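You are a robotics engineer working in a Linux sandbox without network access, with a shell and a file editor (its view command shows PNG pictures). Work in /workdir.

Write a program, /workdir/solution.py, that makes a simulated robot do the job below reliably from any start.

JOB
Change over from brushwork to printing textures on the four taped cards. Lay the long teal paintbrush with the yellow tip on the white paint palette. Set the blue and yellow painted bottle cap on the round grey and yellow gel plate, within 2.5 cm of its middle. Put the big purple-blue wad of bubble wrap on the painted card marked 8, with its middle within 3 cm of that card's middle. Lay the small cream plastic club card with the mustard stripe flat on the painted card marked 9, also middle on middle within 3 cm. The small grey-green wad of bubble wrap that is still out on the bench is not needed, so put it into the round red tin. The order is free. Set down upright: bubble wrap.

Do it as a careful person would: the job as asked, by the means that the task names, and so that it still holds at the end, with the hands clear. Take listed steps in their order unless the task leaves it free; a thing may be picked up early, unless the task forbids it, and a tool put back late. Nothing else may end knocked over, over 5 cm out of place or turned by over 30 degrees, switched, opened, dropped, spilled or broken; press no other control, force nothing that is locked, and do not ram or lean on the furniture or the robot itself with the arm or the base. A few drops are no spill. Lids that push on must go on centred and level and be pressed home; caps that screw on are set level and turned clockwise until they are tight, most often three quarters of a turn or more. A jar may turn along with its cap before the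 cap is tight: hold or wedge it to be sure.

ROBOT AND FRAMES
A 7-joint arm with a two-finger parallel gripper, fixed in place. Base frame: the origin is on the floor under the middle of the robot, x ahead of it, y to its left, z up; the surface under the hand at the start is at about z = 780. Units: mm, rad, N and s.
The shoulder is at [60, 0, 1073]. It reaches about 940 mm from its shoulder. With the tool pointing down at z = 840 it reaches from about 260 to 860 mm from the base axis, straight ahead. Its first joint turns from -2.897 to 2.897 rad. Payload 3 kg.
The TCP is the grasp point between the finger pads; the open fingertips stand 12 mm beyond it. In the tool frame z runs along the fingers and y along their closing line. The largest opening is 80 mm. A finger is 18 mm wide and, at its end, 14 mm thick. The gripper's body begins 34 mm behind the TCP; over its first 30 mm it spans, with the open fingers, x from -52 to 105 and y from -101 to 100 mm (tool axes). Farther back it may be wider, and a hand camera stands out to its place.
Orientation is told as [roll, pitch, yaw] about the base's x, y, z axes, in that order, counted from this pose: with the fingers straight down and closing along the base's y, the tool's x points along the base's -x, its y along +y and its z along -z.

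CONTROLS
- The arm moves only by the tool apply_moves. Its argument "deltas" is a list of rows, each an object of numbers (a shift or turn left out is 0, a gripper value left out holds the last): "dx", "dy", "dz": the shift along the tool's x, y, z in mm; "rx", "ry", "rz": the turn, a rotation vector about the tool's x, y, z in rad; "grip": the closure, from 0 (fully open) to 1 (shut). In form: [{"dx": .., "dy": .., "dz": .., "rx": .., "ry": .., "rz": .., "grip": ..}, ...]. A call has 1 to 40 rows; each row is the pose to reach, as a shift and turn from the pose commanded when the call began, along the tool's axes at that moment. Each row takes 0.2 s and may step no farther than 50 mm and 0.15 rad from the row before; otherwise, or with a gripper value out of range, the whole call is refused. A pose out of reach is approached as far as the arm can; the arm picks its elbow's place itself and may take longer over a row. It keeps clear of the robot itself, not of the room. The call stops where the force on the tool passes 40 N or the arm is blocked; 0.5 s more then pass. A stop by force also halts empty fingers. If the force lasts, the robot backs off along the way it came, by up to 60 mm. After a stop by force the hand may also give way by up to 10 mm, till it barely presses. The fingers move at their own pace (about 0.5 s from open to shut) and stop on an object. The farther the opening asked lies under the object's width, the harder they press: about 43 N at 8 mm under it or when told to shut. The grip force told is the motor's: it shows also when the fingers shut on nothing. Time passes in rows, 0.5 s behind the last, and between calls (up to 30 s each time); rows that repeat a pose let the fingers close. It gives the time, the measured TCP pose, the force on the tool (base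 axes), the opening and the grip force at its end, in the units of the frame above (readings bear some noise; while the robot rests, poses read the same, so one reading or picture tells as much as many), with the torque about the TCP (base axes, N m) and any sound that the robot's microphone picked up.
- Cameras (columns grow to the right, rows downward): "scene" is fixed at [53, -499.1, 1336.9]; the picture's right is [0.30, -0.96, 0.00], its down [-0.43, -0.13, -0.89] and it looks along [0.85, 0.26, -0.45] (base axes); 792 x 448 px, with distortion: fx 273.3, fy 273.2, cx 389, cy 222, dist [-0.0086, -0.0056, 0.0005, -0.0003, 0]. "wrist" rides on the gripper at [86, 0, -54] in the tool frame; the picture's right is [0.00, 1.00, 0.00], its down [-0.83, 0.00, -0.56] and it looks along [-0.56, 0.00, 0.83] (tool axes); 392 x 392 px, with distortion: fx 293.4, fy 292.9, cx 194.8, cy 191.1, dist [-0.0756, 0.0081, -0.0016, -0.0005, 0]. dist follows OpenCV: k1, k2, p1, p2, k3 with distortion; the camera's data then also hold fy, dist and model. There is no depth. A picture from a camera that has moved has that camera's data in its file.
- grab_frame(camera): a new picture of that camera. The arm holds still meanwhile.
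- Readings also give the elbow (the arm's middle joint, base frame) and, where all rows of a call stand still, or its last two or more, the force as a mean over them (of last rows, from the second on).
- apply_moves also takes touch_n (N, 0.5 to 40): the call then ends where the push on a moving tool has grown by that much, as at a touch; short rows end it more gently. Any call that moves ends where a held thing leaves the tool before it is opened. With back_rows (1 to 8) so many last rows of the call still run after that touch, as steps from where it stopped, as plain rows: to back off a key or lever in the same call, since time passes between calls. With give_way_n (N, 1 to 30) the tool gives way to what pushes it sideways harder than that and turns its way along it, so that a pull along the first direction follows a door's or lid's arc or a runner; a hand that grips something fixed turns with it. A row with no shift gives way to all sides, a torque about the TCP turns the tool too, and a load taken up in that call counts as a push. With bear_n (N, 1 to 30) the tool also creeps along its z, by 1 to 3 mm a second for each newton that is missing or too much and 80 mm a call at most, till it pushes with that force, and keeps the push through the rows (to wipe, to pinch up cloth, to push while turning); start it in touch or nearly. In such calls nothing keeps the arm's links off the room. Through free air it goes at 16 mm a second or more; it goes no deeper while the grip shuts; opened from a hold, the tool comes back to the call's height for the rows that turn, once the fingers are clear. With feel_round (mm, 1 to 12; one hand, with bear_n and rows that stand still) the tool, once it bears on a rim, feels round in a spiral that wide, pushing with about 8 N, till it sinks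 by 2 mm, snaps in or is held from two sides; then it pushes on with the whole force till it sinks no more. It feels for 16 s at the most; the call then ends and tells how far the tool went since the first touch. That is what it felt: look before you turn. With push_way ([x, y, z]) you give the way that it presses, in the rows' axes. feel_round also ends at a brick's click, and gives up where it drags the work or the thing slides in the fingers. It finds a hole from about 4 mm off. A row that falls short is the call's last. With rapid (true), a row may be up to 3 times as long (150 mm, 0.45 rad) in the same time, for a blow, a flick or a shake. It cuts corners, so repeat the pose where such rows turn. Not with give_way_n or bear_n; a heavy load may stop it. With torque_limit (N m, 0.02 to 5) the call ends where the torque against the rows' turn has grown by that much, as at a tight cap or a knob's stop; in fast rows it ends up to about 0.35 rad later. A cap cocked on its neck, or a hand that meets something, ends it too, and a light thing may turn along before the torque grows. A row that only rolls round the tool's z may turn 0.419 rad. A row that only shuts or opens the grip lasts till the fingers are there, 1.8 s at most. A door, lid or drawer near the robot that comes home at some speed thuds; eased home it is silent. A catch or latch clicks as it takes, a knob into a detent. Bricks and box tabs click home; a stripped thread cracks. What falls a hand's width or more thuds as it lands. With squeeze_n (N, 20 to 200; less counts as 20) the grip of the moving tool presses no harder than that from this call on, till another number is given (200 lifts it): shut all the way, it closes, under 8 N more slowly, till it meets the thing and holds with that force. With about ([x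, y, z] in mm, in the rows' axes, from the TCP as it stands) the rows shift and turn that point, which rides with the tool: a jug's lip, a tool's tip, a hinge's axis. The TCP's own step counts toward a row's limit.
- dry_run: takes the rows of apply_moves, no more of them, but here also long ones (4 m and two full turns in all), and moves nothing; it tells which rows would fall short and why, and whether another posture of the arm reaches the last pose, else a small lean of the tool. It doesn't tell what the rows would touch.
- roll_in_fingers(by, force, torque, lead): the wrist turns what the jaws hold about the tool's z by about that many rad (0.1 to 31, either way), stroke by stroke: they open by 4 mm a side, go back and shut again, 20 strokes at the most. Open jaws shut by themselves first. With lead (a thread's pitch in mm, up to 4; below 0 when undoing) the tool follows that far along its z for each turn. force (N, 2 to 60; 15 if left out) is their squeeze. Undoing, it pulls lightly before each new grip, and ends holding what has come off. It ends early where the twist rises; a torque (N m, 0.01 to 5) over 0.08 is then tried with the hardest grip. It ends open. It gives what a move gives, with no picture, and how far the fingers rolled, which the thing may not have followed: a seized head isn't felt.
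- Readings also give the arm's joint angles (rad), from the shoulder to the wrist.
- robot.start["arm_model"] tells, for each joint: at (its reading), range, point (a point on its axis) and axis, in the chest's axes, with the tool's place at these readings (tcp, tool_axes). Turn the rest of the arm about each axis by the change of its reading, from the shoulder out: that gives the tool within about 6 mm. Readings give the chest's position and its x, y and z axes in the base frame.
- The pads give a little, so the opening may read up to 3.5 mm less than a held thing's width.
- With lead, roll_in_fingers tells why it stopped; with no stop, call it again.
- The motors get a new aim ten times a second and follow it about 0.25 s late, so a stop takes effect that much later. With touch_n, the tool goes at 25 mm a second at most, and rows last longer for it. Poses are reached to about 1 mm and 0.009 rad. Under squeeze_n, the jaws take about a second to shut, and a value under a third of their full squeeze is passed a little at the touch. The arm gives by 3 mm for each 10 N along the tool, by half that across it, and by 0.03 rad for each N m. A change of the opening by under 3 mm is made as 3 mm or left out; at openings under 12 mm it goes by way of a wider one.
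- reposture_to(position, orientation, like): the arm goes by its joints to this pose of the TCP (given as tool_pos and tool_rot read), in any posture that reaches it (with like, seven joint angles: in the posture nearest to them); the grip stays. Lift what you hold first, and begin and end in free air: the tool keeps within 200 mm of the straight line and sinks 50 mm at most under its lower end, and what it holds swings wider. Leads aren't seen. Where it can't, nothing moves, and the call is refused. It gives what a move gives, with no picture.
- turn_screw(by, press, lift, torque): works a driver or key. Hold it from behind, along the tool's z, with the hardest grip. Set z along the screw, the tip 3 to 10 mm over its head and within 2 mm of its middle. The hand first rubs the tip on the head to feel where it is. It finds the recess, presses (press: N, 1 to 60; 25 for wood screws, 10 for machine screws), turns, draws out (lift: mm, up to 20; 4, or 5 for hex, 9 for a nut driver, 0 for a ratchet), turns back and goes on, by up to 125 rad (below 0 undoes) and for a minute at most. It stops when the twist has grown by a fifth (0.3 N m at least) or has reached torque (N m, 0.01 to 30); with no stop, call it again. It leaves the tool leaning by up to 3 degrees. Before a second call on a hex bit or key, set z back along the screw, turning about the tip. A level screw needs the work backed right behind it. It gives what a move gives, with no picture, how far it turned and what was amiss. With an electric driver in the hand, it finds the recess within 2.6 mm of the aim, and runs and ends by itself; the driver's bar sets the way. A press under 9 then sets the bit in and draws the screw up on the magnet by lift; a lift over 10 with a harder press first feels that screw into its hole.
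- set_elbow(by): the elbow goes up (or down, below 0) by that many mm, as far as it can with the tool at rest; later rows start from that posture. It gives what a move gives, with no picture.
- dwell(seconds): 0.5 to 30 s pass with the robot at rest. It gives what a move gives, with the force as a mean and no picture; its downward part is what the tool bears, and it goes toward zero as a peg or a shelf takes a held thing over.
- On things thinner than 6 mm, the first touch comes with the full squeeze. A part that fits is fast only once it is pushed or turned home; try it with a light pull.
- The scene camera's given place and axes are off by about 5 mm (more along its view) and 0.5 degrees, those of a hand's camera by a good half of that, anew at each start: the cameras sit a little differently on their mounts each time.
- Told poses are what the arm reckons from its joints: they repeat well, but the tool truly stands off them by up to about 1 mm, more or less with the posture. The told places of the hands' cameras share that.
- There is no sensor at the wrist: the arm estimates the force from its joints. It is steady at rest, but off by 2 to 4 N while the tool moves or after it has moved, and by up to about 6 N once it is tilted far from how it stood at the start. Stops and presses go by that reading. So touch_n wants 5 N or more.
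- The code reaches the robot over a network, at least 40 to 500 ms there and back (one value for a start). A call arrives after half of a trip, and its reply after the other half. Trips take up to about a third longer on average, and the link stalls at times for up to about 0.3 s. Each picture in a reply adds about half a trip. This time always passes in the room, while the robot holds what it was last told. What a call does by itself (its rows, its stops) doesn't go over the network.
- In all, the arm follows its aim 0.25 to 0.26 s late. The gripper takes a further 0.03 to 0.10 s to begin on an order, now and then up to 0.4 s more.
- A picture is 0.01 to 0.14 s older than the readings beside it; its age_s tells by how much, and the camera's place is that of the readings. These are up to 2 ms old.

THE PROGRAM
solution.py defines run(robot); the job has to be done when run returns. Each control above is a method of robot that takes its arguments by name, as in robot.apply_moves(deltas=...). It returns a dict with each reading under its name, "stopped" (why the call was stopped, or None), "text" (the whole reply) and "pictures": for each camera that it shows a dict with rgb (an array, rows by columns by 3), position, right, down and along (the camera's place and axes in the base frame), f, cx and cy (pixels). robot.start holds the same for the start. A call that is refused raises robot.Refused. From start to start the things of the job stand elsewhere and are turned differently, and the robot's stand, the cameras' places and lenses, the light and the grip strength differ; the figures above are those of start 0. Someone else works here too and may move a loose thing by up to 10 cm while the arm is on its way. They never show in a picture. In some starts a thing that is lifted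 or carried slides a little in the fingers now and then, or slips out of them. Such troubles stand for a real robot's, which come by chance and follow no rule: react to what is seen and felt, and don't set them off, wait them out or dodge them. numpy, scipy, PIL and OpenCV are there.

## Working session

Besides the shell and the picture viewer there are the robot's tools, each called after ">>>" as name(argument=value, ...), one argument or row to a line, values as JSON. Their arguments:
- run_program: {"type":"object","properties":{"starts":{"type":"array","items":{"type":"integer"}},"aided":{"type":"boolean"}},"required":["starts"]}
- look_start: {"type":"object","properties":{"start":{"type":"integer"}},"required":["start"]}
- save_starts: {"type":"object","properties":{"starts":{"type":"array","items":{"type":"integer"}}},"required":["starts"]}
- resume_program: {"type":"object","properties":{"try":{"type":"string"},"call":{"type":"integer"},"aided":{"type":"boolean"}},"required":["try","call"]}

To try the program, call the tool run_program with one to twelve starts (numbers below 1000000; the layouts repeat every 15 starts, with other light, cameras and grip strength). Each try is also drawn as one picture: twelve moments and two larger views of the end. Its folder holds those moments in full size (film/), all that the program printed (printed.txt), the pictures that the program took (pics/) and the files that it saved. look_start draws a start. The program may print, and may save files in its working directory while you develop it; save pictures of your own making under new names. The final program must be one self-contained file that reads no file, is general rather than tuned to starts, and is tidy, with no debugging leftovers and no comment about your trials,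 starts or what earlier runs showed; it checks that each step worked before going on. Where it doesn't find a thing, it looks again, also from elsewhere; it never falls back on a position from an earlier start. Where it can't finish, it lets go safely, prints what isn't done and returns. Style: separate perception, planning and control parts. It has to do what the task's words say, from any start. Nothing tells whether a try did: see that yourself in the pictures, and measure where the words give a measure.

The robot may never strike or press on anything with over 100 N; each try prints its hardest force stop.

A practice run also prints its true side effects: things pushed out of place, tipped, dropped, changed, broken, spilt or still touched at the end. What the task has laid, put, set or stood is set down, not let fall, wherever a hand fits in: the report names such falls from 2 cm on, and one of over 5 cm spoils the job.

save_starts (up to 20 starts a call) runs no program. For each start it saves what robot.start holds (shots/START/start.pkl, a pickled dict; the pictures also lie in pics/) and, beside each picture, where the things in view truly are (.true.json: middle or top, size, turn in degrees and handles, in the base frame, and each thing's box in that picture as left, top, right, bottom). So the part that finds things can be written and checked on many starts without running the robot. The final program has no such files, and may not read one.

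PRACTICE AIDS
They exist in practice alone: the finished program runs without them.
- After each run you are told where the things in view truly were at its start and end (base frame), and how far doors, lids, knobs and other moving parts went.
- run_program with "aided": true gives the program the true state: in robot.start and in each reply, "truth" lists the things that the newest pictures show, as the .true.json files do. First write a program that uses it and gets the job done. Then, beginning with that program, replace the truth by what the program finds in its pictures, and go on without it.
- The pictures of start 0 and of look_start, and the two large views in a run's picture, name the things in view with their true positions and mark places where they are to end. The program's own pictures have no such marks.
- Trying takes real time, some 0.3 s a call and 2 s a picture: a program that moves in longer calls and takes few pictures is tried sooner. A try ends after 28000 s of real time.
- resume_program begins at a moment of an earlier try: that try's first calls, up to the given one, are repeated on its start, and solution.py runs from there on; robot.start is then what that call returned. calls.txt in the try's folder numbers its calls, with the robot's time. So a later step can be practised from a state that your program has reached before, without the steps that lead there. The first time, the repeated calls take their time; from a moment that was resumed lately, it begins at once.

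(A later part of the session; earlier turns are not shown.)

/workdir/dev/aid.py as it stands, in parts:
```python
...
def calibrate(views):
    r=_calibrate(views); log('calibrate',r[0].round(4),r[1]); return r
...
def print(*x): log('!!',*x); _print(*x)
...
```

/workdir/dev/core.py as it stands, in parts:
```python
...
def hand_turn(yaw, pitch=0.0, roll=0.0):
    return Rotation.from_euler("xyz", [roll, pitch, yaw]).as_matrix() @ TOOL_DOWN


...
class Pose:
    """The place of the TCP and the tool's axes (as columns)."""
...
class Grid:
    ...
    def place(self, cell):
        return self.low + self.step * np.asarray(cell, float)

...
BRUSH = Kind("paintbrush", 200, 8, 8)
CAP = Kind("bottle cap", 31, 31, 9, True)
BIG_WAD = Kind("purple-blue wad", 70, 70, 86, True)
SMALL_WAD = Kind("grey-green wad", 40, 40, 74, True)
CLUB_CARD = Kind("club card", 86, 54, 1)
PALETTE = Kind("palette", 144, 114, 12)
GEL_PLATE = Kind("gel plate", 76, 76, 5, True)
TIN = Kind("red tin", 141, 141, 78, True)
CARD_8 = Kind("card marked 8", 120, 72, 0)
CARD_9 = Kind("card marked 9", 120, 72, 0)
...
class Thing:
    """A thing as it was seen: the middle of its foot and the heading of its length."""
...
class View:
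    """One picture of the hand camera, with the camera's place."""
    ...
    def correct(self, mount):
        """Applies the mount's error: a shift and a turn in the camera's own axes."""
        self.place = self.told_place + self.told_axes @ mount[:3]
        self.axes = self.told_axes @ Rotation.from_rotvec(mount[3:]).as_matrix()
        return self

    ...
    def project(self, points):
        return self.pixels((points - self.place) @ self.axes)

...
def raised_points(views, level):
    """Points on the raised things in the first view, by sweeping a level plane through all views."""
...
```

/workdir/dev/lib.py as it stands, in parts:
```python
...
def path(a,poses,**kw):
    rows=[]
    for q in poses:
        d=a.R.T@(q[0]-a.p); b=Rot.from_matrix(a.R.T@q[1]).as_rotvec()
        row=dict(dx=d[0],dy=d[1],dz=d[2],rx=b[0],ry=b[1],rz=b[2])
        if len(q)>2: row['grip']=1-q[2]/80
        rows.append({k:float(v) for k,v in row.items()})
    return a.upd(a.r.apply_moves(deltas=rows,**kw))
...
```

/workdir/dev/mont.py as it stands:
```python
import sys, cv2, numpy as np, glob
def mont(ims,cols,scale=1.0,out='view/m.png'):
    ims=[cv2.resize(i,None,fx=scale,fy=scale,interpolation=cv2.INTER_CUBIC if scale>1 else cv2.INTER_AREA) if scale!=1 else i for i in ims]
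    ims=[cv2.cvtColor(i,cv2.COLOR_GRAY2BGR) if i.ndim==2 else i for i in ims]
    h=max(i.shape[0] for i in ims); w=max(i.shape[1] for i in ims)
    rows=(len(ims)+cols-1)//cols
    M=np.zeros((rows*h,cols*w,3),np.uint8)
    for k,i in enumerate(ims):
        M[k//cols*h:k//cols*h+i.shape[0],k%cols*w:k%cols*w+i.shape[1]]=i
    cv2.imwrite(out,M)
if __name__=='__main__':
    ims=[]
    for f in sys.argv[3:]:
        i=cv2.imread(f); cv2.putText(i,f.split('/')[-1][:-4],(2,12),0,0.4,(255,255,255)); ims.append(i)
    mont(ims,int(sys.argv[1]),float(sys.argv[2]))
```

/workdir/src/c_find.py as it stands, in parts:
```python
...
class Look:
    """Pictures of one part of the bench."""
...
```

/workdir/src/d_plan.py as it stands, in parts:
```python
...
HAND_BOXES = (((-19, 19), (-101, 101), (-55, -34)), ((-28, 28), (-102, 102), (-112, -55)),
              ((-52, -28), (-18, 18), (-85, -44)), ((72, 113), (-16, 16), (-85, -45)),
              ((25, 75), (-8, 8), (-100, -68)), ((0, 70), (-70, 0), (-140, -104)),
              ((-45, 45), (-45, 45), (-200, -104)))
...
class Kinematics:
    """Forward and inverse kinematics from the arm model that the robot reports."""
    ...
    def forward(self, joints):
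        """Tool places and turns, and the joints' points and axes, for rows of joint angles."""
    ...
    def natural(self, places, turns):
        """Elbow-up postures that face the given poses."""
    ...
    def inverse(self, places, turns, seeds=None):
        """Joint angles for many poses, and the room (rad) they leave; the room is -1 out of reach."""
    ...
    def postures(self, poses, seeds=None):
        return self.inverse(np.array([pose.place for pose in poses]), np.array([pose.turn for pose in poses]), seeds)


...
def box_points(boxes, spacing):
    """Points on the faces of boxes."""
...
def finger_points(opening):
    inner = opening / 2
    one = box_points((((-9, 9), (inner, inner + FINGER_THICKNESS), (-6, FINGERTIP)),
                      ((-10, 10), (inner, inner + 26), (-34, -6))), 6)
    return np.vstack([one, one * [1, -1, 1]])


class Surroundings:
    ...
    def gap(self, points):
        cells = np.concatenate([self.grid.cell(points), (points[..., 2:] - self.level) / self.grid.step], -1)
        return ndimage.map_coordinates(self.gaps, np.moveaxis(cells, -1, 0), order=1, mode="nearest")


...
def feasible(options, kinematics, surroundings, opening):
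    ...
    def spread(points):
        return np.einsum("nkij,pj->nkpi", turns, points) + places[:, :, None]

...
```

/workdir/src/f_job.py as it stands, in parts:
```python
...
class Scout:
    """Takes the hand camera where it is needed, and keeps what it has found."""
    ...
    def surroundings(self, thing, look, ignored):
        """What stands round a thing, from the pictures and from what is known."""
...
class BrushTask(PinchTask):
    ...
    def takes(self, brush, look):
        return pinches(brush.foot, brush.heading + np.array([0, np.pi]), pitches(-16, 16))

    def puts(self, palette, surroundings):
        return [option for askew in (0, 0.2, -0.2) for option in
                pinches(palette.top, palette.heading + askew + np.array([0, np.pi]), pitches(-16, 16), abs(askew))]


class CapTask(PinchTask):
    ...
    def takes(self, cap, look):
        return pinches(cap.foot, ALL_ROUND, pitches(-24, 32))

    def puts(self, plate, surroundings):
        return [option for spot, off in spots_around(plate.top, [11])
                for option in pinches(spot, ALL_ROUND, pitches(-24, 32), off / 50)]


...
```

>>> run_program(
  starts=[15,19],
  aided=true,
)

```text
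start 15: the program ran to its end; ended at 409 s after 331 calls; force stops 0; side effects: paint cap was dropped, not set down; picture: runs/010_start15/film.png
truly, at the start (base frame, mm): round paintbrush middle [682.0, 92.0, 787.0], turned 75.0 degrees; paint palette middle [675.0, 246.0, 788.0], turned -89.0 degrees; large painted bottle cap middle [449.0, 432.0, 784.0], turned -19.0 degrees; round gel plate middle [824.0, 265.0, 784.0], turned -90.0 degrees; blue bubble wrap wad middle [470.0, 161.0, 823.0], turned -89.0 degrees; number 8 card top [825.0, 93.0, 782.0], turned -90.0 degrees; green bubble wrap wad middle [413.0, 322.0, 817.0], turned 20.0 degrees; red scrap tin middle [416.0, -172.0, 819.0], turned -18.0 degrees; plastic club card middle [380.0, 137.0, 797.0], turned -90.0 degrees; number 9 card top [728.0, -62.0, 782.0], turned -90.0 degrees; washi tape roll middle [380.0, 150.0, 788.0], turned -90.0 degrees; black marker middle [553.0, 302.0, 788.0], turned -137.0 degrees
truly, at the end (base frame, mm): round paintbrush middle [675.0, 246.0, 798.0], turned 1.0 degrees; paint palette middle [675.0, 246.0, 788.0], turned -89.0 degrees; large painted bottle cap middle [511.0, 475.0, 784.0], turned -13.0 degrees; round gel plate middle [824.0, 265.0, 784.0], turned -90.0 degrees; blue bubble wrap wad middle [830.0, 94.0, 825.0], turned -82.0 degrees; number 8 card top [825.0, 93.0, 782.0], turned -90.0 degrees; green bubble wrap wad middle [412.0, -182.0, 821.0], turned 8.0 degrees; red scrap tin middle [416.0, -172.0, 819.0], turned -18.0 degrees; plastic club card middle [728.0, -56.0, 783.0], turned 90.0 degrees; number 9 card top [728.0, -62.0, 782.0], turned -90.0 degrees; water mister pump middle [836.0, -209.0, 915.0], slid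 to -0.0 (shut 0.0, open 6.0); water mister middle [836.0, -209.0, 842.0], turned 110.0 degrees; right tape strip middle [790.0, -134.0, 782.0], turned -90.0 degrees; centre tape strip middle [776.0, 12.0, 782.0], turned -90.0 degrees; painted card sheet middle [771.0, 6.0, 782.0], turned -90.0 degrees; middle tape strip middle [799.0, 16.0, 782.0], turned -90.0 degrees
truly, parts that move: pliers handle turns from 0 (shut) to 40 (open) degrees: 4.4 at the start, 4.4 to 4.4 on the way, 4.4 at the end; punch button slides from 0 (shut) to 4 (open) mm: -0 at the start, -0 to -0 on the way, -0 at the end; water mister pump slides from 0 (shut) to 6 (open) mm: -0 at the start, -0 to -0 on the way, -0 at the end; date stamp handle slides from 0 (shut) to 12 (open) mm: -0 at the start, -0 to -0 on the way, -0 at the end; brayer roller turns from 0 (shut) to 360 (open) degrees: -0.1 at the start, -0.1 to -0.1 on the way, -0.1 at the end
bottle cap: the fingers did not close on it
bottle cap: a move was refused: it found no way there; nothing moved

start 19: the program ran to its end; ended at 428 s after 307 calls; force stops 0; side effects: none; picture: runs/010_start19/film.png
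truly, at the start (base frame, mm): round paintbrush middle [682.0, 192.0, 787.0], turned 75.0 degrees; paint palette middle [675.0, 347.0, 788.0], turned -89.0 degrees; large painted bottle cap middle [315.0, 234.0, 784.0], turned -174.0 degrees; round gel plate middle [824.0, 365.0, 784.0], turned -90.0 degrees; blue bubble wrap wad middle [531.0, 230.0, 823.0], turned 175.0 degrees; number 8 card top [825.0, 193.0, 782.0], turned -90.0 degrees; green bubble wrap wad middle [337.0, 448.0, 817.0], turned 85.0 degrees; red scrap tin middle [327.0, 67.0, 819.0], turned -144.0 degrees; plastic club card middle [380.0, 237.0, 797.0], turned -90.0 degrees; number 9 card top [728.0, 38.0, 782.0], turned -90.0 degrees; teal pliers middle [471.0, 167.0, 784.0], turned -105.0 degrees; pliers handle middle [487.0, 182.0, 784.0], turned to 4.4 degrees (shut 0.0, open 40.0); grey bubble wrap wad middle [355.0, 35.0, 821.0], turned -139.0 degrees; purple stencil middle [292.0, 25.0, 845.0], turned -128.0 degrees; black marker middle [553.0, 402.0, 788.0], turned -137.0 degrees; bottom tape strip middle [688.0, 113.0, 783.0], turned -90.0 degrees
truly, at the end (base frame, mm): round paintbrush middle [675.0, 347.0, 798.0], turned -179.0 degrees; paint palette middle [675.0, 347.0, 788.0], turned -89.0 degrees; large painted bottle cap middle [818.0, 355.0, 791.0], turned 27.0 degrees; round gel plate middle [824.0, 366.0, 784.0], turned -90.0 degrees; blue bubble wrap wad middle [825.0, 191.0, 825.0], turned 169.0 degrees; number 8 card top [825.0, 193.0, 782.0], turned -90.0 degrees; green bubble wrap wad middle [337.0, 448.0, 817.0], turned 85.0 degrees; red scrap tin middle [327.0, 67.0, 819.0], turned -144.0 degrees; plastic club card middle [380.0, 237.0, 797.0], turned -90.0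 degrees; number 9 card top [728.0, 38.0, 782.0], turned -90.0 degrees; pliers handle middle [487.0, 182.0, 784.0], turned to 4.4 degrees (shut 0.0, open 40.0); teal pliers middle [471.0, 167.0, 784.0], turned -105.0 degrees; grey bubble wrap wad middle [355.0, 35.0, 821.0], turned -139.0 degrees; purple stencil middle [292.0, 25.0, 845.0], turned -128.0 degrees; black marker middle [553.0, 402.0, 788.0], turned -137.0 degrees; ochre paint tube cap middle [613.0, 460.0, 799.0], turned 118.0 degrees
truly, parts that move: pliers handle turns from 0 (shut) to 40 (open) degrees: 4.4 at the start, 4.4 to 4.4 on the way, 4.4 at the end; punch button slides from 0 (shut) to 4 (open) mm: -0 at the start, -0 to -0 on the way, -0 at the end; water mister pump slides from 0 (shut) to 6 (open) mm: -0 at the start, -0 to -0 on the way, -0 at the end; date stamp handle slides from 0 (shut) to 12 (open) mm: -0 at the start, -0 to -0 on the way, -0 at the end
grey-green wad: there is no room for the hand
grey-green wad: there is no room for the hand
bottle cap: a move was refused: it found no way there; nothing moved
club card: there is no room for the hand
club card: there is no room for the hand
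```

```bash
cd /workdir; sed -n '/== bottle/,/== club/p' runs/010_start15/log.txt | cut -c1-200 | grep -v "^ *\* \(water\|date\)" | head -70; echo; grep -E "==|plan|options|!!|calib|end" runs/010_start19/log.txt | cut -c1-160
```

```text
== bottle cap cpu 28
  find gel plate 5 (array([824., 265., 782.]), np.float64(-90.0)) 
  find bottle cap 5 (array([449., 432., 780.]), np.float64(-19.0)) 
  options 281 334
  plan [449. 432. 795.] [  0.   8. 130.] safety 1.00 cost 0.04
  plan [824. 265. 802.] [  0.   8. 140.] safety 0.92 cost 0.04
212 apply [449.1, 431.2, 879.6] [0.   0.14 2.27] F [-1.1, -0.3, 0.8] w 45.0 0.1   
  find bottle cap 1 (array([449., 432., 780.]), np.float64(-19.0)) 
      * large[511.0, 476.0, 784.0] y-13.0 t0 was [449.0, 432.0, 784.0]
214 apply [449.2, 432.1, 803.3] [-0.    0.14  2.27] F [-0.1, -0.3, 1.8] w 45.0 0.0 {'touch_n': 8.0}  
215 apply [448.8, 432.1, 793.7] [0.   0.14 2.27] F [-0.7, -0.7, 1.6] w 45.0 0.1 {'touch_n': 6.0} stopped in row 12: the force on the tool changed by as much  
216 apply [448.9, 432.3, 795.9] [-0.    0.14  2.27] F [-0.4, -0.3, -0.4] w 45.0 0.0   
217 apply [448.9, 432.3, 795.6] [0.   0.13 2.27] F [-0.8, 0.0, -0.4] w 0.0 20.5 {'squeeze_n': 25}  
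!! bottle cap: the fingers did not close on it
218 apply [448.9, 432.3, 795.6] [0.   0.13 2.27] F [-0.8, 0.4, -0.4] w 45.0 0.1   
== bottle cap cpu 37
  find gel plate 5 (array([824., 265., 782.]), np.float64(-90.0)) 
  find bottle cap 5 (array([511., 476., 780.]), np.float64(-13.0)) 
  find bottle cap 5 (array([511., 476., 780.]), np.float64(-13.0)) 
  options 157 298
  plan [511. 476. 795.] [0. 8. 0.] safety 1.00 cost 0.04
  plan [824. 265. 802.] [  0.   8. 140.] safety 0.85 cost 0.04
252 apply [511.3, 475.8, 880.1] [0.   0.14 0.  ] F [-0.4, 0.5, 0.7] w 45.0 0.1   
  find bottle cap 1 (array([511., 476., 780.]), np.float64(-13.0)) 
254 apply [510.5, 475.7, 803.2] [-0.    0.14 -0.  ] F [-0.7, -0.2, -0.2] w 45.0 0.0 {'touch_n': 8.0}  
255 apply [510.2, 475.7, 793.8] [-0.    0.14  0.  ] F [-1.4, -0.4, -0.5] w 45.0 0.2 {'touch_n': 6.0} stopped in row 11: the force on the tool changed by as much  
256 apply [510.6, 475.7, 795.9] [-0.    0.14  0.  ] F [-1.5, -0.5, -1.9] w 45.0 0.1   
257 apply [510.5, 475.6, 795.7] [-0.    0.14  0.  ] F [-1.6, -0.6, -1.7] w 29.5 22.7 {'squeeze_n': 25}  
      * large[511.0, 475.0, 844.0] y-13.0 t0 was [511.0, 475.0, 785.0]
258 apply [510.1, 475.5, 855.4] [-0.    0.14  0.  ] F [-0.4, -0.5, -0.6] w 29.5 22.7   
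      * large[511.0, 475.0, 1019.0] y-13.0 t0 was [511.0, 475.0, 844.0]
!! bottle cap: a move was refused: it found no way there; nothing moved
      * large[511.0, 475.0, 784.0] y-13.0 t0 was [511.0, 475.0, 1019.0]
== club card cpu 45

calibrate [ 1.9009e+00 -1.4656e+00  4.1300e-02  1.0000e-04 -3.8000e-03 -2.7000e-03] 779.3144289298588
== grey-green wad cpu 5
  options 57 0
!! grey-green wad: there is no room for the hand
== grey-green wad cpu 13
  options 63 0
!! grey-green wad: there is no room for the hand
== paintbrush cpu 20
  options 10 23
  plan [682. 192. 797.] [ 0.  8. 75.] safety 0.70 cost 0.04
  plan [675. 347. 809.] [   0.    8. -179.] safety 0.97 cost 0.04
== purple-blue wad cpu 27
  options 180 1266
  plan [531. 230. 840.] [0. 0. 0.] safety 1.00 cost 0.00
  plan [825. 193. 842.] [0. 0. 0.] safety 1.00 cost 0.00
== bottle cap cpu 35
  options 12 56
  plan [315. 234. 796.] [   0.  -16. -140.] safety 0.51 cost 0.08
  plan [814. 361. 803.] [  0. -16.  70.] safety 0.56 cost 0.30
!! bottle cap: a move was refused: it found no way there; nothing moved
== bottle cap cpu 43
  options 12 55
  plan [315. 232. 796.] [   0.  -16. -140.] safety 0.51 cost 0.08
  plan [818. 355. 803.] [  0. -16.  60.] safety 0.64 cost 0.30
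== club card cpu 52
  options 0 38
!! club card: there is no room for the hand
== club card cpu 59
  options 0 38
!! club card: there is no room for the hand
end cpu 66
```

```bash
cd /workdir; cat > dev/off.py <<'E'
import sys,pickle,time,glob,re,os
sys.path.insert(0,'/workdir/dev'); os.chdir('/workdir')
exec(''.join(open(f).read() for f in sorted(glob.glob('src/[a-f]_*.py'))))
from mont import mont
NAMES={BRUSH:'round paintbrush',CAP:'large painted bottle cap',BIG_WAD:'blue bubble wrap wad',SMALL_WAD:'green bubble wrap wad',CLUB_CARD:'plastic club card',PALETTE:'paint palette',GEL_PLATE:'round gel plate',TIN:'red scrap tin',CARD_8:'number 8 card',CARD_9:'number 9 card'}
KINDS={k.name:k for k in NAMES}
np.set_printoptions(suppress=True,precision=2,linewidth=170)
def true_thing(kind,T):
    t=T.get(NAMES[kind])
    if not t: return None
    c=np.array(t.get('centre',t.get('top')),float)
    if t.get('foot_top_z'): c[2]=t['foot_top_z'][0]+(2 if kind is BRUSH else 0)
    return Thing(kind,c,np.radians(t['yaw']+(90 if kind is PALETTE else 0)))
class Rec:
    def __init__(s,d):
        s.dir=d; r=pickle.load(open(d+'/rec.pkl','rb')); s.shots=r['shots']; s.looks=r['looks']; s.start=int(d.split('start')[-1]); s._v={}
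        s.mount=np.zeros(6); c=d+'/cal.pkl'
        if os.path.exists(c): s.mount,s.level=pickle.load(open(c,'rb'))
        else: s.mount,s.level=calibrate(s.views(s.looks[0]['views'])); pickle.dump((s.mount,s.level),open(c,'wb'))
        s.kin=Kinematics(pickle.load(open(f'shots/{s.start%15}/start.pkl','rb')))
    def views(s,ids): return [View(s.shots[i]['pic'],s.shots[i]['w']).correct(s.mount) for i in ids]
    def truth(s,L): return s.shots[L['views'][-1]]['truth']
    def of(s,kind,n=None): return [L for L in s.looks if L['kind']==kind.name and (n is None or len(L['views'])==n)]
def bgr(a): return np.clip(a,0,255).astype(np.uint8)[...,::-1].copy()
def up(a): return a[::-1,::-1].copy()
def heat(a,lo,hi): return cv2.applyColorMap(np.clip((a-lo)/(hi-lo)*255,0,255).astype(np.uint8),cv2.COLORMAP_TURBO)
E
cat > dev/u1.py <<'E'
exec(open('/workdir/dev/off.py').read())
r=Rec('runs/010_start19'); ims=[]
class A: kinematics=r.kin
for kind,T in ((TIN,SmallWadTask),(CLUB_CARD,CardTask),(GEL_PLATE,CapTask),(CAP,CapTask)):
    L=r.of(kind,5)[0]; sc=Scout(A); sc.level=r.level; sc.things={k:true_thing(k,r.truth(L)) for k in NAMES}
    look=Look(r.views(L['views']),r.level); th=sc.things[kind]; t=T(A,sc)
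    S=sc.surroundings(th,look,[t.kind]+([kind] if kind is GEL_PLATE else []))
    ims+=[bgr(look.views[0].rgb),cv2.resize(up(heat((S.gaps<0).sum(2)*3.,0,180)),(392,392),interpolation=0)]
    O=t.puts(th,S) if kind is t.goal else t.takes(th,look)
    P=np.array([[p.place for p in o.poses] for o in O]); R=np.array([[p.turn for p in o.poses] for o in O])
    sp=lambda pts: np.einsum("nkij,pj->nkpi",R,pts)+P[:,:,None]
    b=sp(box_points(HAND_BOXES,14)); g=S.gap(b).min((1,2)); f=S.gap(sp(finger_points(t.release if kind is t.goal else t.opening))).min((1,2)); q,room=r.kin.inverse(P[:,0],R[:,0])
    print(kind.name,len(O),'body',np.percentile(g,[50,90,100]),'fing',np.percentile(f,[50,90,100]),'room',np.percentile(room,[50,90,100]),'low',b[...,2].min())
    if kind is CLUB_CARD: print(g,f,room,q,r.kin.inverse(P[:,-1],R[:,-1]))
print(r.kin.low,r.kin.high)
mont(ims,4,0.8)
E
python3 dev/u1.py; grep -n -B3 -A1 -i "refus" runs/010_start19/calls.txt | cut -c1-420 | head
```

```text
red tin 2052 body [-6.32 -2.45  9.6 ] fing [-7.37  0.88  8.08] room [-1.    0.03  0.11] low 864.3355026848833
club card 4 body [ 1.06 10.   10.  ] fing [ 5.92 14.85 14.85] room [0.5  0.67 0.67] low 785.7404107072277
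[-7.88 -7.88 10.   10.  ] [14.85 14.85 -3.   -3.  ] [-1.    0.33  0.67  0.67] [[ 0.42  0.18  0.12  2.7   1.57  0.4  -3.65]
 [ 0.48  0.18  0.06  2.7   1.57  0.41 -0.98]
 [ 0.83  0.35 -0.02  2.37 -0.44  0.84  1.18]
 [ 0.83  0.35 -0.02  2.37 -0.44  0.84 -1.96]] (array([[ 0.64, -0.01,  0.01,  2.74,  1.33,  0.4 , -3.65],
       [ 0.63, -0.01,  0.02,  2.74,  1.33,  0.4 , -0.6 ],
       [ 0.76,  0.12, -0.01,  2.5 , -0.44,  0.92,  1.1 ],
       [ 0.76,  0.12, -0.01,  2.5 , -0.44,  0.92, -2.05]]), array([-1.  ,  0.3 ,  0.54,  0.54]))
gel plate 2880 body [-6.25  9.99 30.41] fing [16.21 28.79 35.95] room [-1.    0.24  0.63] low 798.771480205745
bottle cap 288 body [-4.21  2.93 16.16] fing [-2.01 14.97 19.67] room [0.25 0.39 0.54] low 791.771480205745
[-2.86 -1.73 -2.86  0.1  -2.86 -0.58 -3.65] [2.86 1.73 2.86 3.04 2.86 3.12 2.08]
```

View /workdir/view/m.png

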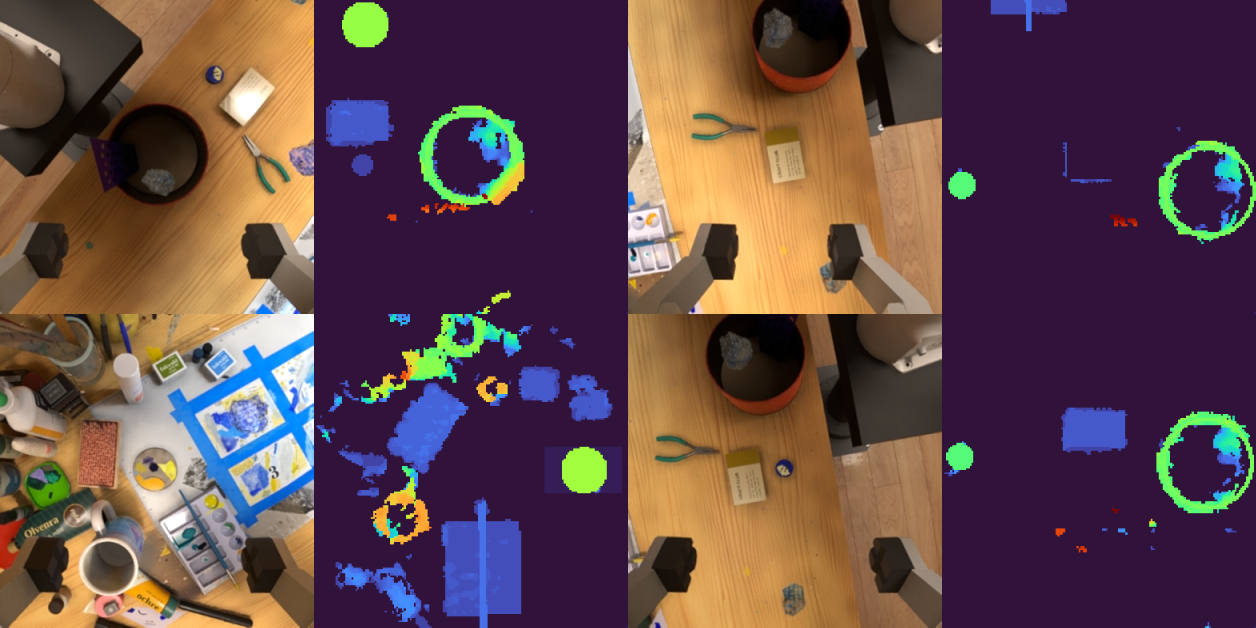

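```bash
cd /workdir; cat > dev/u2.py <<'E'
exec(open('/workdir/dev/off.py').read())
r=Rec('runs/010_start19'); ims=[]
for kind in (TIN,CLUB_CARD,CAP):
    L=r.of(kind,5)[0]; V=r.views(L['views']); t=time.time(); P=raised_points(V,r.level); print(time.time()-t,[v.place.round() for v in V])
    im=bgr(V[0].rgb); px=np.round(V[0].project(P)).astype(int).clip(0,391); im[px[:,1],px[:,0]]=heat((P[:,2]-780)[None],0,180)[0]
    ims+=[im]
print(r.kin.inverse(np.array([[x,67,835.] for x in (280,300,327,350)]),np.array([hand_turn(0)]*4)))
mont(ims,3,1.1)
E
python3 dev/u2.py; grep -n -i -A1 "repost" runs/010_start15/calls.txt | tail -32 | head -12 | cut -c1-330
```

```text
2.342122793197632 [array([ 327.,   68., 1178.]), array([ 364.,  105., 1178.]), array([ 289.,  105., 1178.]), array([ 290.,   30., 1179.]), array([ 365.,   30., 1178.])]
2.2896363735198975 [array([ 378.,  235., 1178.]), array([ 415.,  271., 1178.]), array([ 340.,  271., 1178.]), array([ 341.,  198., 1179.]), array([ 414.,  199., 1179.])]
2.525371551513672 [array([ 312.,  232., 1179.]), array([ 350.,  269., 1178.]), array([ 275.,  268., 1179.]), array([ 275.,  196., 1179.]), array([ 349.,  196., 1179.])]
(array([[ 0.29, -0.51,  0.  ,  3.04,  0.  ,  0.36,  0.29],
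       [ 0.27, -0.33,  0.  ,  3.04,  0.  ,  0.26,  0.27],
       [ 0.25, -0.2 ,  0.  ,  3.04,  0.  ,  0.23,  0.24],
       [ 0.23, -0.13,  0.  ,  3.04,  0.  ,  0.23,  0.23]]), array([-1., -1., -1., -1.]))
200:200 241.2 s reposture_to
201-201 241.3 s grab_frame
--
211:211 255.4 s reposture_to
212-212 256.8 s apply_moves
--
220:220 272.1 s reposture_to
221-221 272.1 s grab_frame
--
230:230 285.0 s reposture_to
231-231 285.1 s grab_frame
--
```

View /workdir/view/m.png

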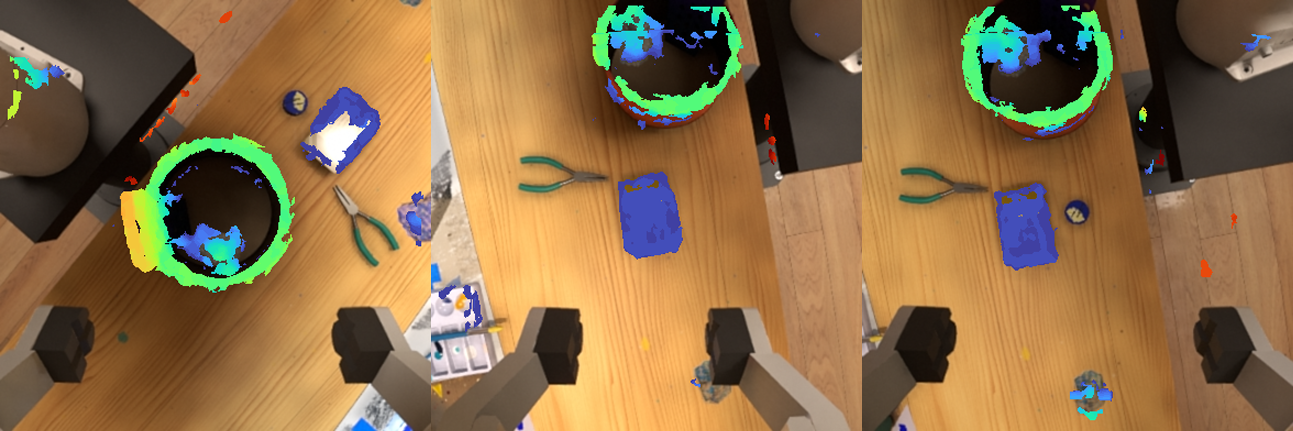

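```bash
cd /workdir; cat > dev/u3.py <<'E'
exec(open('/workdir/dev/off.py').read())
r=Rec('runs/010_start15'); k=r.kin
def q(p,y,pi): return k.postures([Pose(np.array(p,float),hand_turn(np.radians(y),np.radians(pi)))])[0][0]
for a,b in ((q([511,476,1030],0,8),q([824,265,1030],140,8)),(q([315,234,1030],-140,-16),q([814,361,1030],70,-16)),(q([315,234,1030],-140,-16),q([818,355,1030],60,-16))):
    print(a,b); J=np.linspace(a,b,7); print(k.forward(J)[0].T)
for x in (260,280,300,327):
  for s3 in (0.3,0.8,1.3):
    P=np.array([[x,0,840.]]); R=hand_turn(0)[None]; s=k.natural(P,R); s[:,2]=s3; s[:,0]-=s3; print(x,s3,k.inverse(P,R,s))
E
python3 dev/u3.py; sed -n '/== club/,$p' runs/010_start15/log.txt | cut -c1-170 | grep -v "^ *\* \(water\|date\)" | head -60
```

```text
[0.78 0.42 0.   1.58 0.1  1.25 0.75] [ 0.37  1.08 -0.02  0.51 -0.1   1.49 -2.08]
[[ 511.    575.91  637.47  694.06  744.2   786.59  820.16]
 [ 476.    462.42  439.01  406.43  365.6   317.64  263.88]
 [1030.   1034.35 1036.55 1036.84 1035.48 1032.76 1028.95]]
[ 0.74 -0.4  -0.    2.56  0.01  1.27 -3.11] [ 0.39  1.09  0.02  0.52  0.19  1.35 -0.84]
[[ 315.    408.83  505.    598.37  683.6   755.48  809.37]
 [ 234.    293.2   339.8   370.8   384.37  380.06  358.83]
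 [1030.   1068.59 1089.75 1094.33 1084.29 1062.54 1032.78]]
[ 0.74 -0.4  -0.    2.56  0.01  1.27 -3.11] [ 0.4   1.06  0.01  0.58  0.17  1.28 -0.67]
[[ 315.    409.1   506.02  600.59  687.46  761.45  818.  ]
 [ 234.    291.69  336.69  366.36  379.2   375.04  355.  ]
 [1030.   1066.78 1086.82 1090.89 1080.81 1059.35 1030.  ]]
260 0.3 (array([[-0.02, -1.73, -0.04,  3.04, -0.04,  1.39, -0.  ]]), array([-1.]))
260 0.8 (array([[-0.66, -1.73,  0.25,  3.04,  0.29,  1.72, -0.47]]), array([-1.]))
260 1.3 (array([[-2.66,  1.36,  1.51,  3.04, -1.67,  1.37,  0.64]]), array([-1.]))
280 0.3 (array([[-0.21, -0.63,  0.61,  3.04,  0.76,  0.51, -0.39]]), array([-1.]))
280 0.8 (array([[-0.35, -0.61,  0.82,  3.04,  0.96,  0.53, -0.52]]), array([-1.]))
280 1.3 (array([[-2.38,  1.34,  1.51,  3.04, -1.64,  1.35,  0.79]]), array([-1.]))
300 0.3 (array([[-0.16, -0.42,  0.36,  3.04,  0.44,  0.34, -0.25]]), array([-1.]))
300 0.8 (array([[-0.33, -0.41,  0.62,  3.04,  0.71,  0.37, -0.42]]), array([-1.]))
300 1.3 (array([[-2.23,  1.27,  1.53,  3.04, -1.6 ,  1.27,  0.86]]), array([-1.]))
327 0.3 (array([[-0.11, -0.26,  0.18,  3.04,  0.18,  0.26, -0.11]]), array([-1.]))
327 0.8 (array([[-0.27, -0.26,  0.41,  3.04,  0.39,  0.28, -0.25]]), array([-1.]))
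327 1.3 (array([[-2.09,  1.15,  1.55,  3.  , -1.53,  1.15,  0.9 ]]), array([0.04]))
== club card cpu 45
  find card marked 9 5 (array([728., -62., 782.]), np.float64(-90.0)) 
  find club card 5 (array([380., 137., 796.]), np.float64(-90.0)) 
  options 1 39
  plan [380. 180. 803.] [ 28.   0. 180.] safety 0.01 cost 0.00
  plan [728. -79. 846.] [40.  0.  0.] safety 1.00 cost 0.00
285 apply [380.5, 180.5, 888.5] [0.49 0.   3.14] F [-0.4, -0.7, -0.6] w 20.9 0.0   
  find club card 1 (array([380., 137., 796.]), np.float64(-90.0)) 
288 apply [380.3, 179.0, 810.9] [0.49 0.   3.14] F [-0.6, -1.5, 1.2] w 20.9 0.1 {'touch_n': 7}  
290 apply [379.8, 180.1, 803.4] [0.49 0.   3.14] F [-0.7, -1.1, 2.5] w 20.9 0.1 {'touch_n': 5} stopped in row 9: the force on the tool changed by as much a 
      * plastic[381.0, 135.0, 797.0] y-90.0 t0 was [380.0, 137.0, 797.0]
292 apply [379.8, 171.8, 803.4] [ 0.49 -0.01  3.14] F [-0.8, -0.5, 0.5] w 20.9 0.0   
      * plastic[382.0, 134.0, 797.0] y-90.0 t4 was [381.0, 135.0, 797.0]
      * washi[381.0, 149.0, 789.0] y-90.0 t3 was [380.0, 150.0, 788.0]
294 apply [380.5, 172.0, 806.2] [ 0.5  -0.01 -3.14] F [-1.3, -2.5, 6.8] w 14.0 19.2 {'squeeze_n': 20}  
      * plastic[381.0, 112.0, 821.0] y-90.0 t62 was [382.0, 134.0, 797.0]
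      * washi[380.0, 151.0, 788.0] y-90.0 t0 was [381.0, 149.0, 789.0]
295 apply [380.2, 133.0, 862.4] [ 0.48 -0.01 -3.14] F [-0.1, -0.9, 0.2] w 0.4 38.9   
      * plastic[381.0, 112.0, 818.0] y-90.0 t62 was [381.0, 112.0, 821.0]
297 apply [379.9, 133.6, 859.5] [ 0.48 -0.01 -3.14] F [-1.0, -0.7, 1.4] w 0.4 38.6   
      * plastic[381.0, 114.0, 817.0] y-90.0 t58 was [381.0, 112.0, 818.0]
299 apply [379.9, 133.6, 859.4] [ 0.48 -0.01 -3.14] F [-0.8, -1.2, 0.9] w 12.2 0.1   
      * plastic[381.0, 112.0, 816.0] y-90.0 t56 was [381.0, 114.0, 817.0]
300 apply [379.5, 128.6, 849.7] [ 0.48 -0.01 -3.14] F [-0.2, -0.9, 1.6] w 12.2 0.1   
      * plastic[381.0, 110.0, 818.0] y-90.0 t61 was [381.0, 112.0, 816.0]
302 apply [379.4, 128.2, 850.5] [ 0.48 -0.   -3.14] F [-0.5, -1.8, 2.6] w 0.7 23.9 {'squeeze_n': 20}  
      * plastic[380.0, 111.0, 877.0] y-90.0 t61 was [381.0, 110.0, 818.0]
303 apply [379.4, 128.7, 910.0] [ 0.48 -0.   -3.14] F [-0.7, -1.2, -0.9] w 0.7 24.4   
      * plastic[380.0, 112.0, 997.0] y-90.0 t62 was [380.0, 111.0, 877.0]
      * plastic[728.0, -49.0, 994.0] y89.0 t50 was [380.0, 112.0, 997.0]
      * plastic[728.0, -50.0, 896.0] y88.0 t50 was [728.0, -49.0, 994.0]
307 apply [728.1, -79.7, 932.1] [ 0.7 -0.  -0. ] F [0.8, -1.6, -0.7] w 0.4 24.0   
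  find card marked 9 1 (array([728., -62., 782.]), np.float64(-90.0)) 
      * plastic[727.0, -49.0, 817.0] y89.0 t50 was [728.0, -50.0, 896.0]
310 apply [727.6, -78.4, 853.2] [0.7  0.01 0.  ] F [-0.9, -2.5, 1.2] w 0.4 23.6 {'touch_n': 7}  
      * plastic[727.0, -49.0, 814.0] y89.0 t47 was [727.0, -49.0, 817.0]
312 apply [728.0, -80.3, 848.8] [0.7 0.  0. ] F [-2.1, -2.4, 3.0] w 0.4 23.5 {'touch_n': 5} stopped in row 9: the force on the tool changed by as much a 
314 apply [728.4, -79.4, 849.5] [0.7 0.  0. ] F [-1.8, -2.7, 2.8] w 0.4 24.0   
      * plastic[728.0, -52.0, 810.0] y90.0 t40 was [728.0, -49.0, 814.0]
316 apply [728.3, -79.2, 849.1] [0.7 0.  0. ] F [-1.2, -2.1, 1.1] w 23.4 0.0   
      * plastic[728.0, -56.0, 783.0] y90.0 t1 was [728.0, -52.0, 810.0]
317 apply [727.9, -119.7, 809.5] [ 0.52 -0.   -0.  ] F [-0.3, -0.8, -0.1] w 23.4 0.1   
319 apply [727.3, -119.4, 868.7] [ 0.52 -0.   -0.  ] F [-0.6, -1.0, -1.3] w 23.4 0.1   
  find club card 5 (array([728., -56., 782.]), np.float64(90.0)) 
end cpu 53
```

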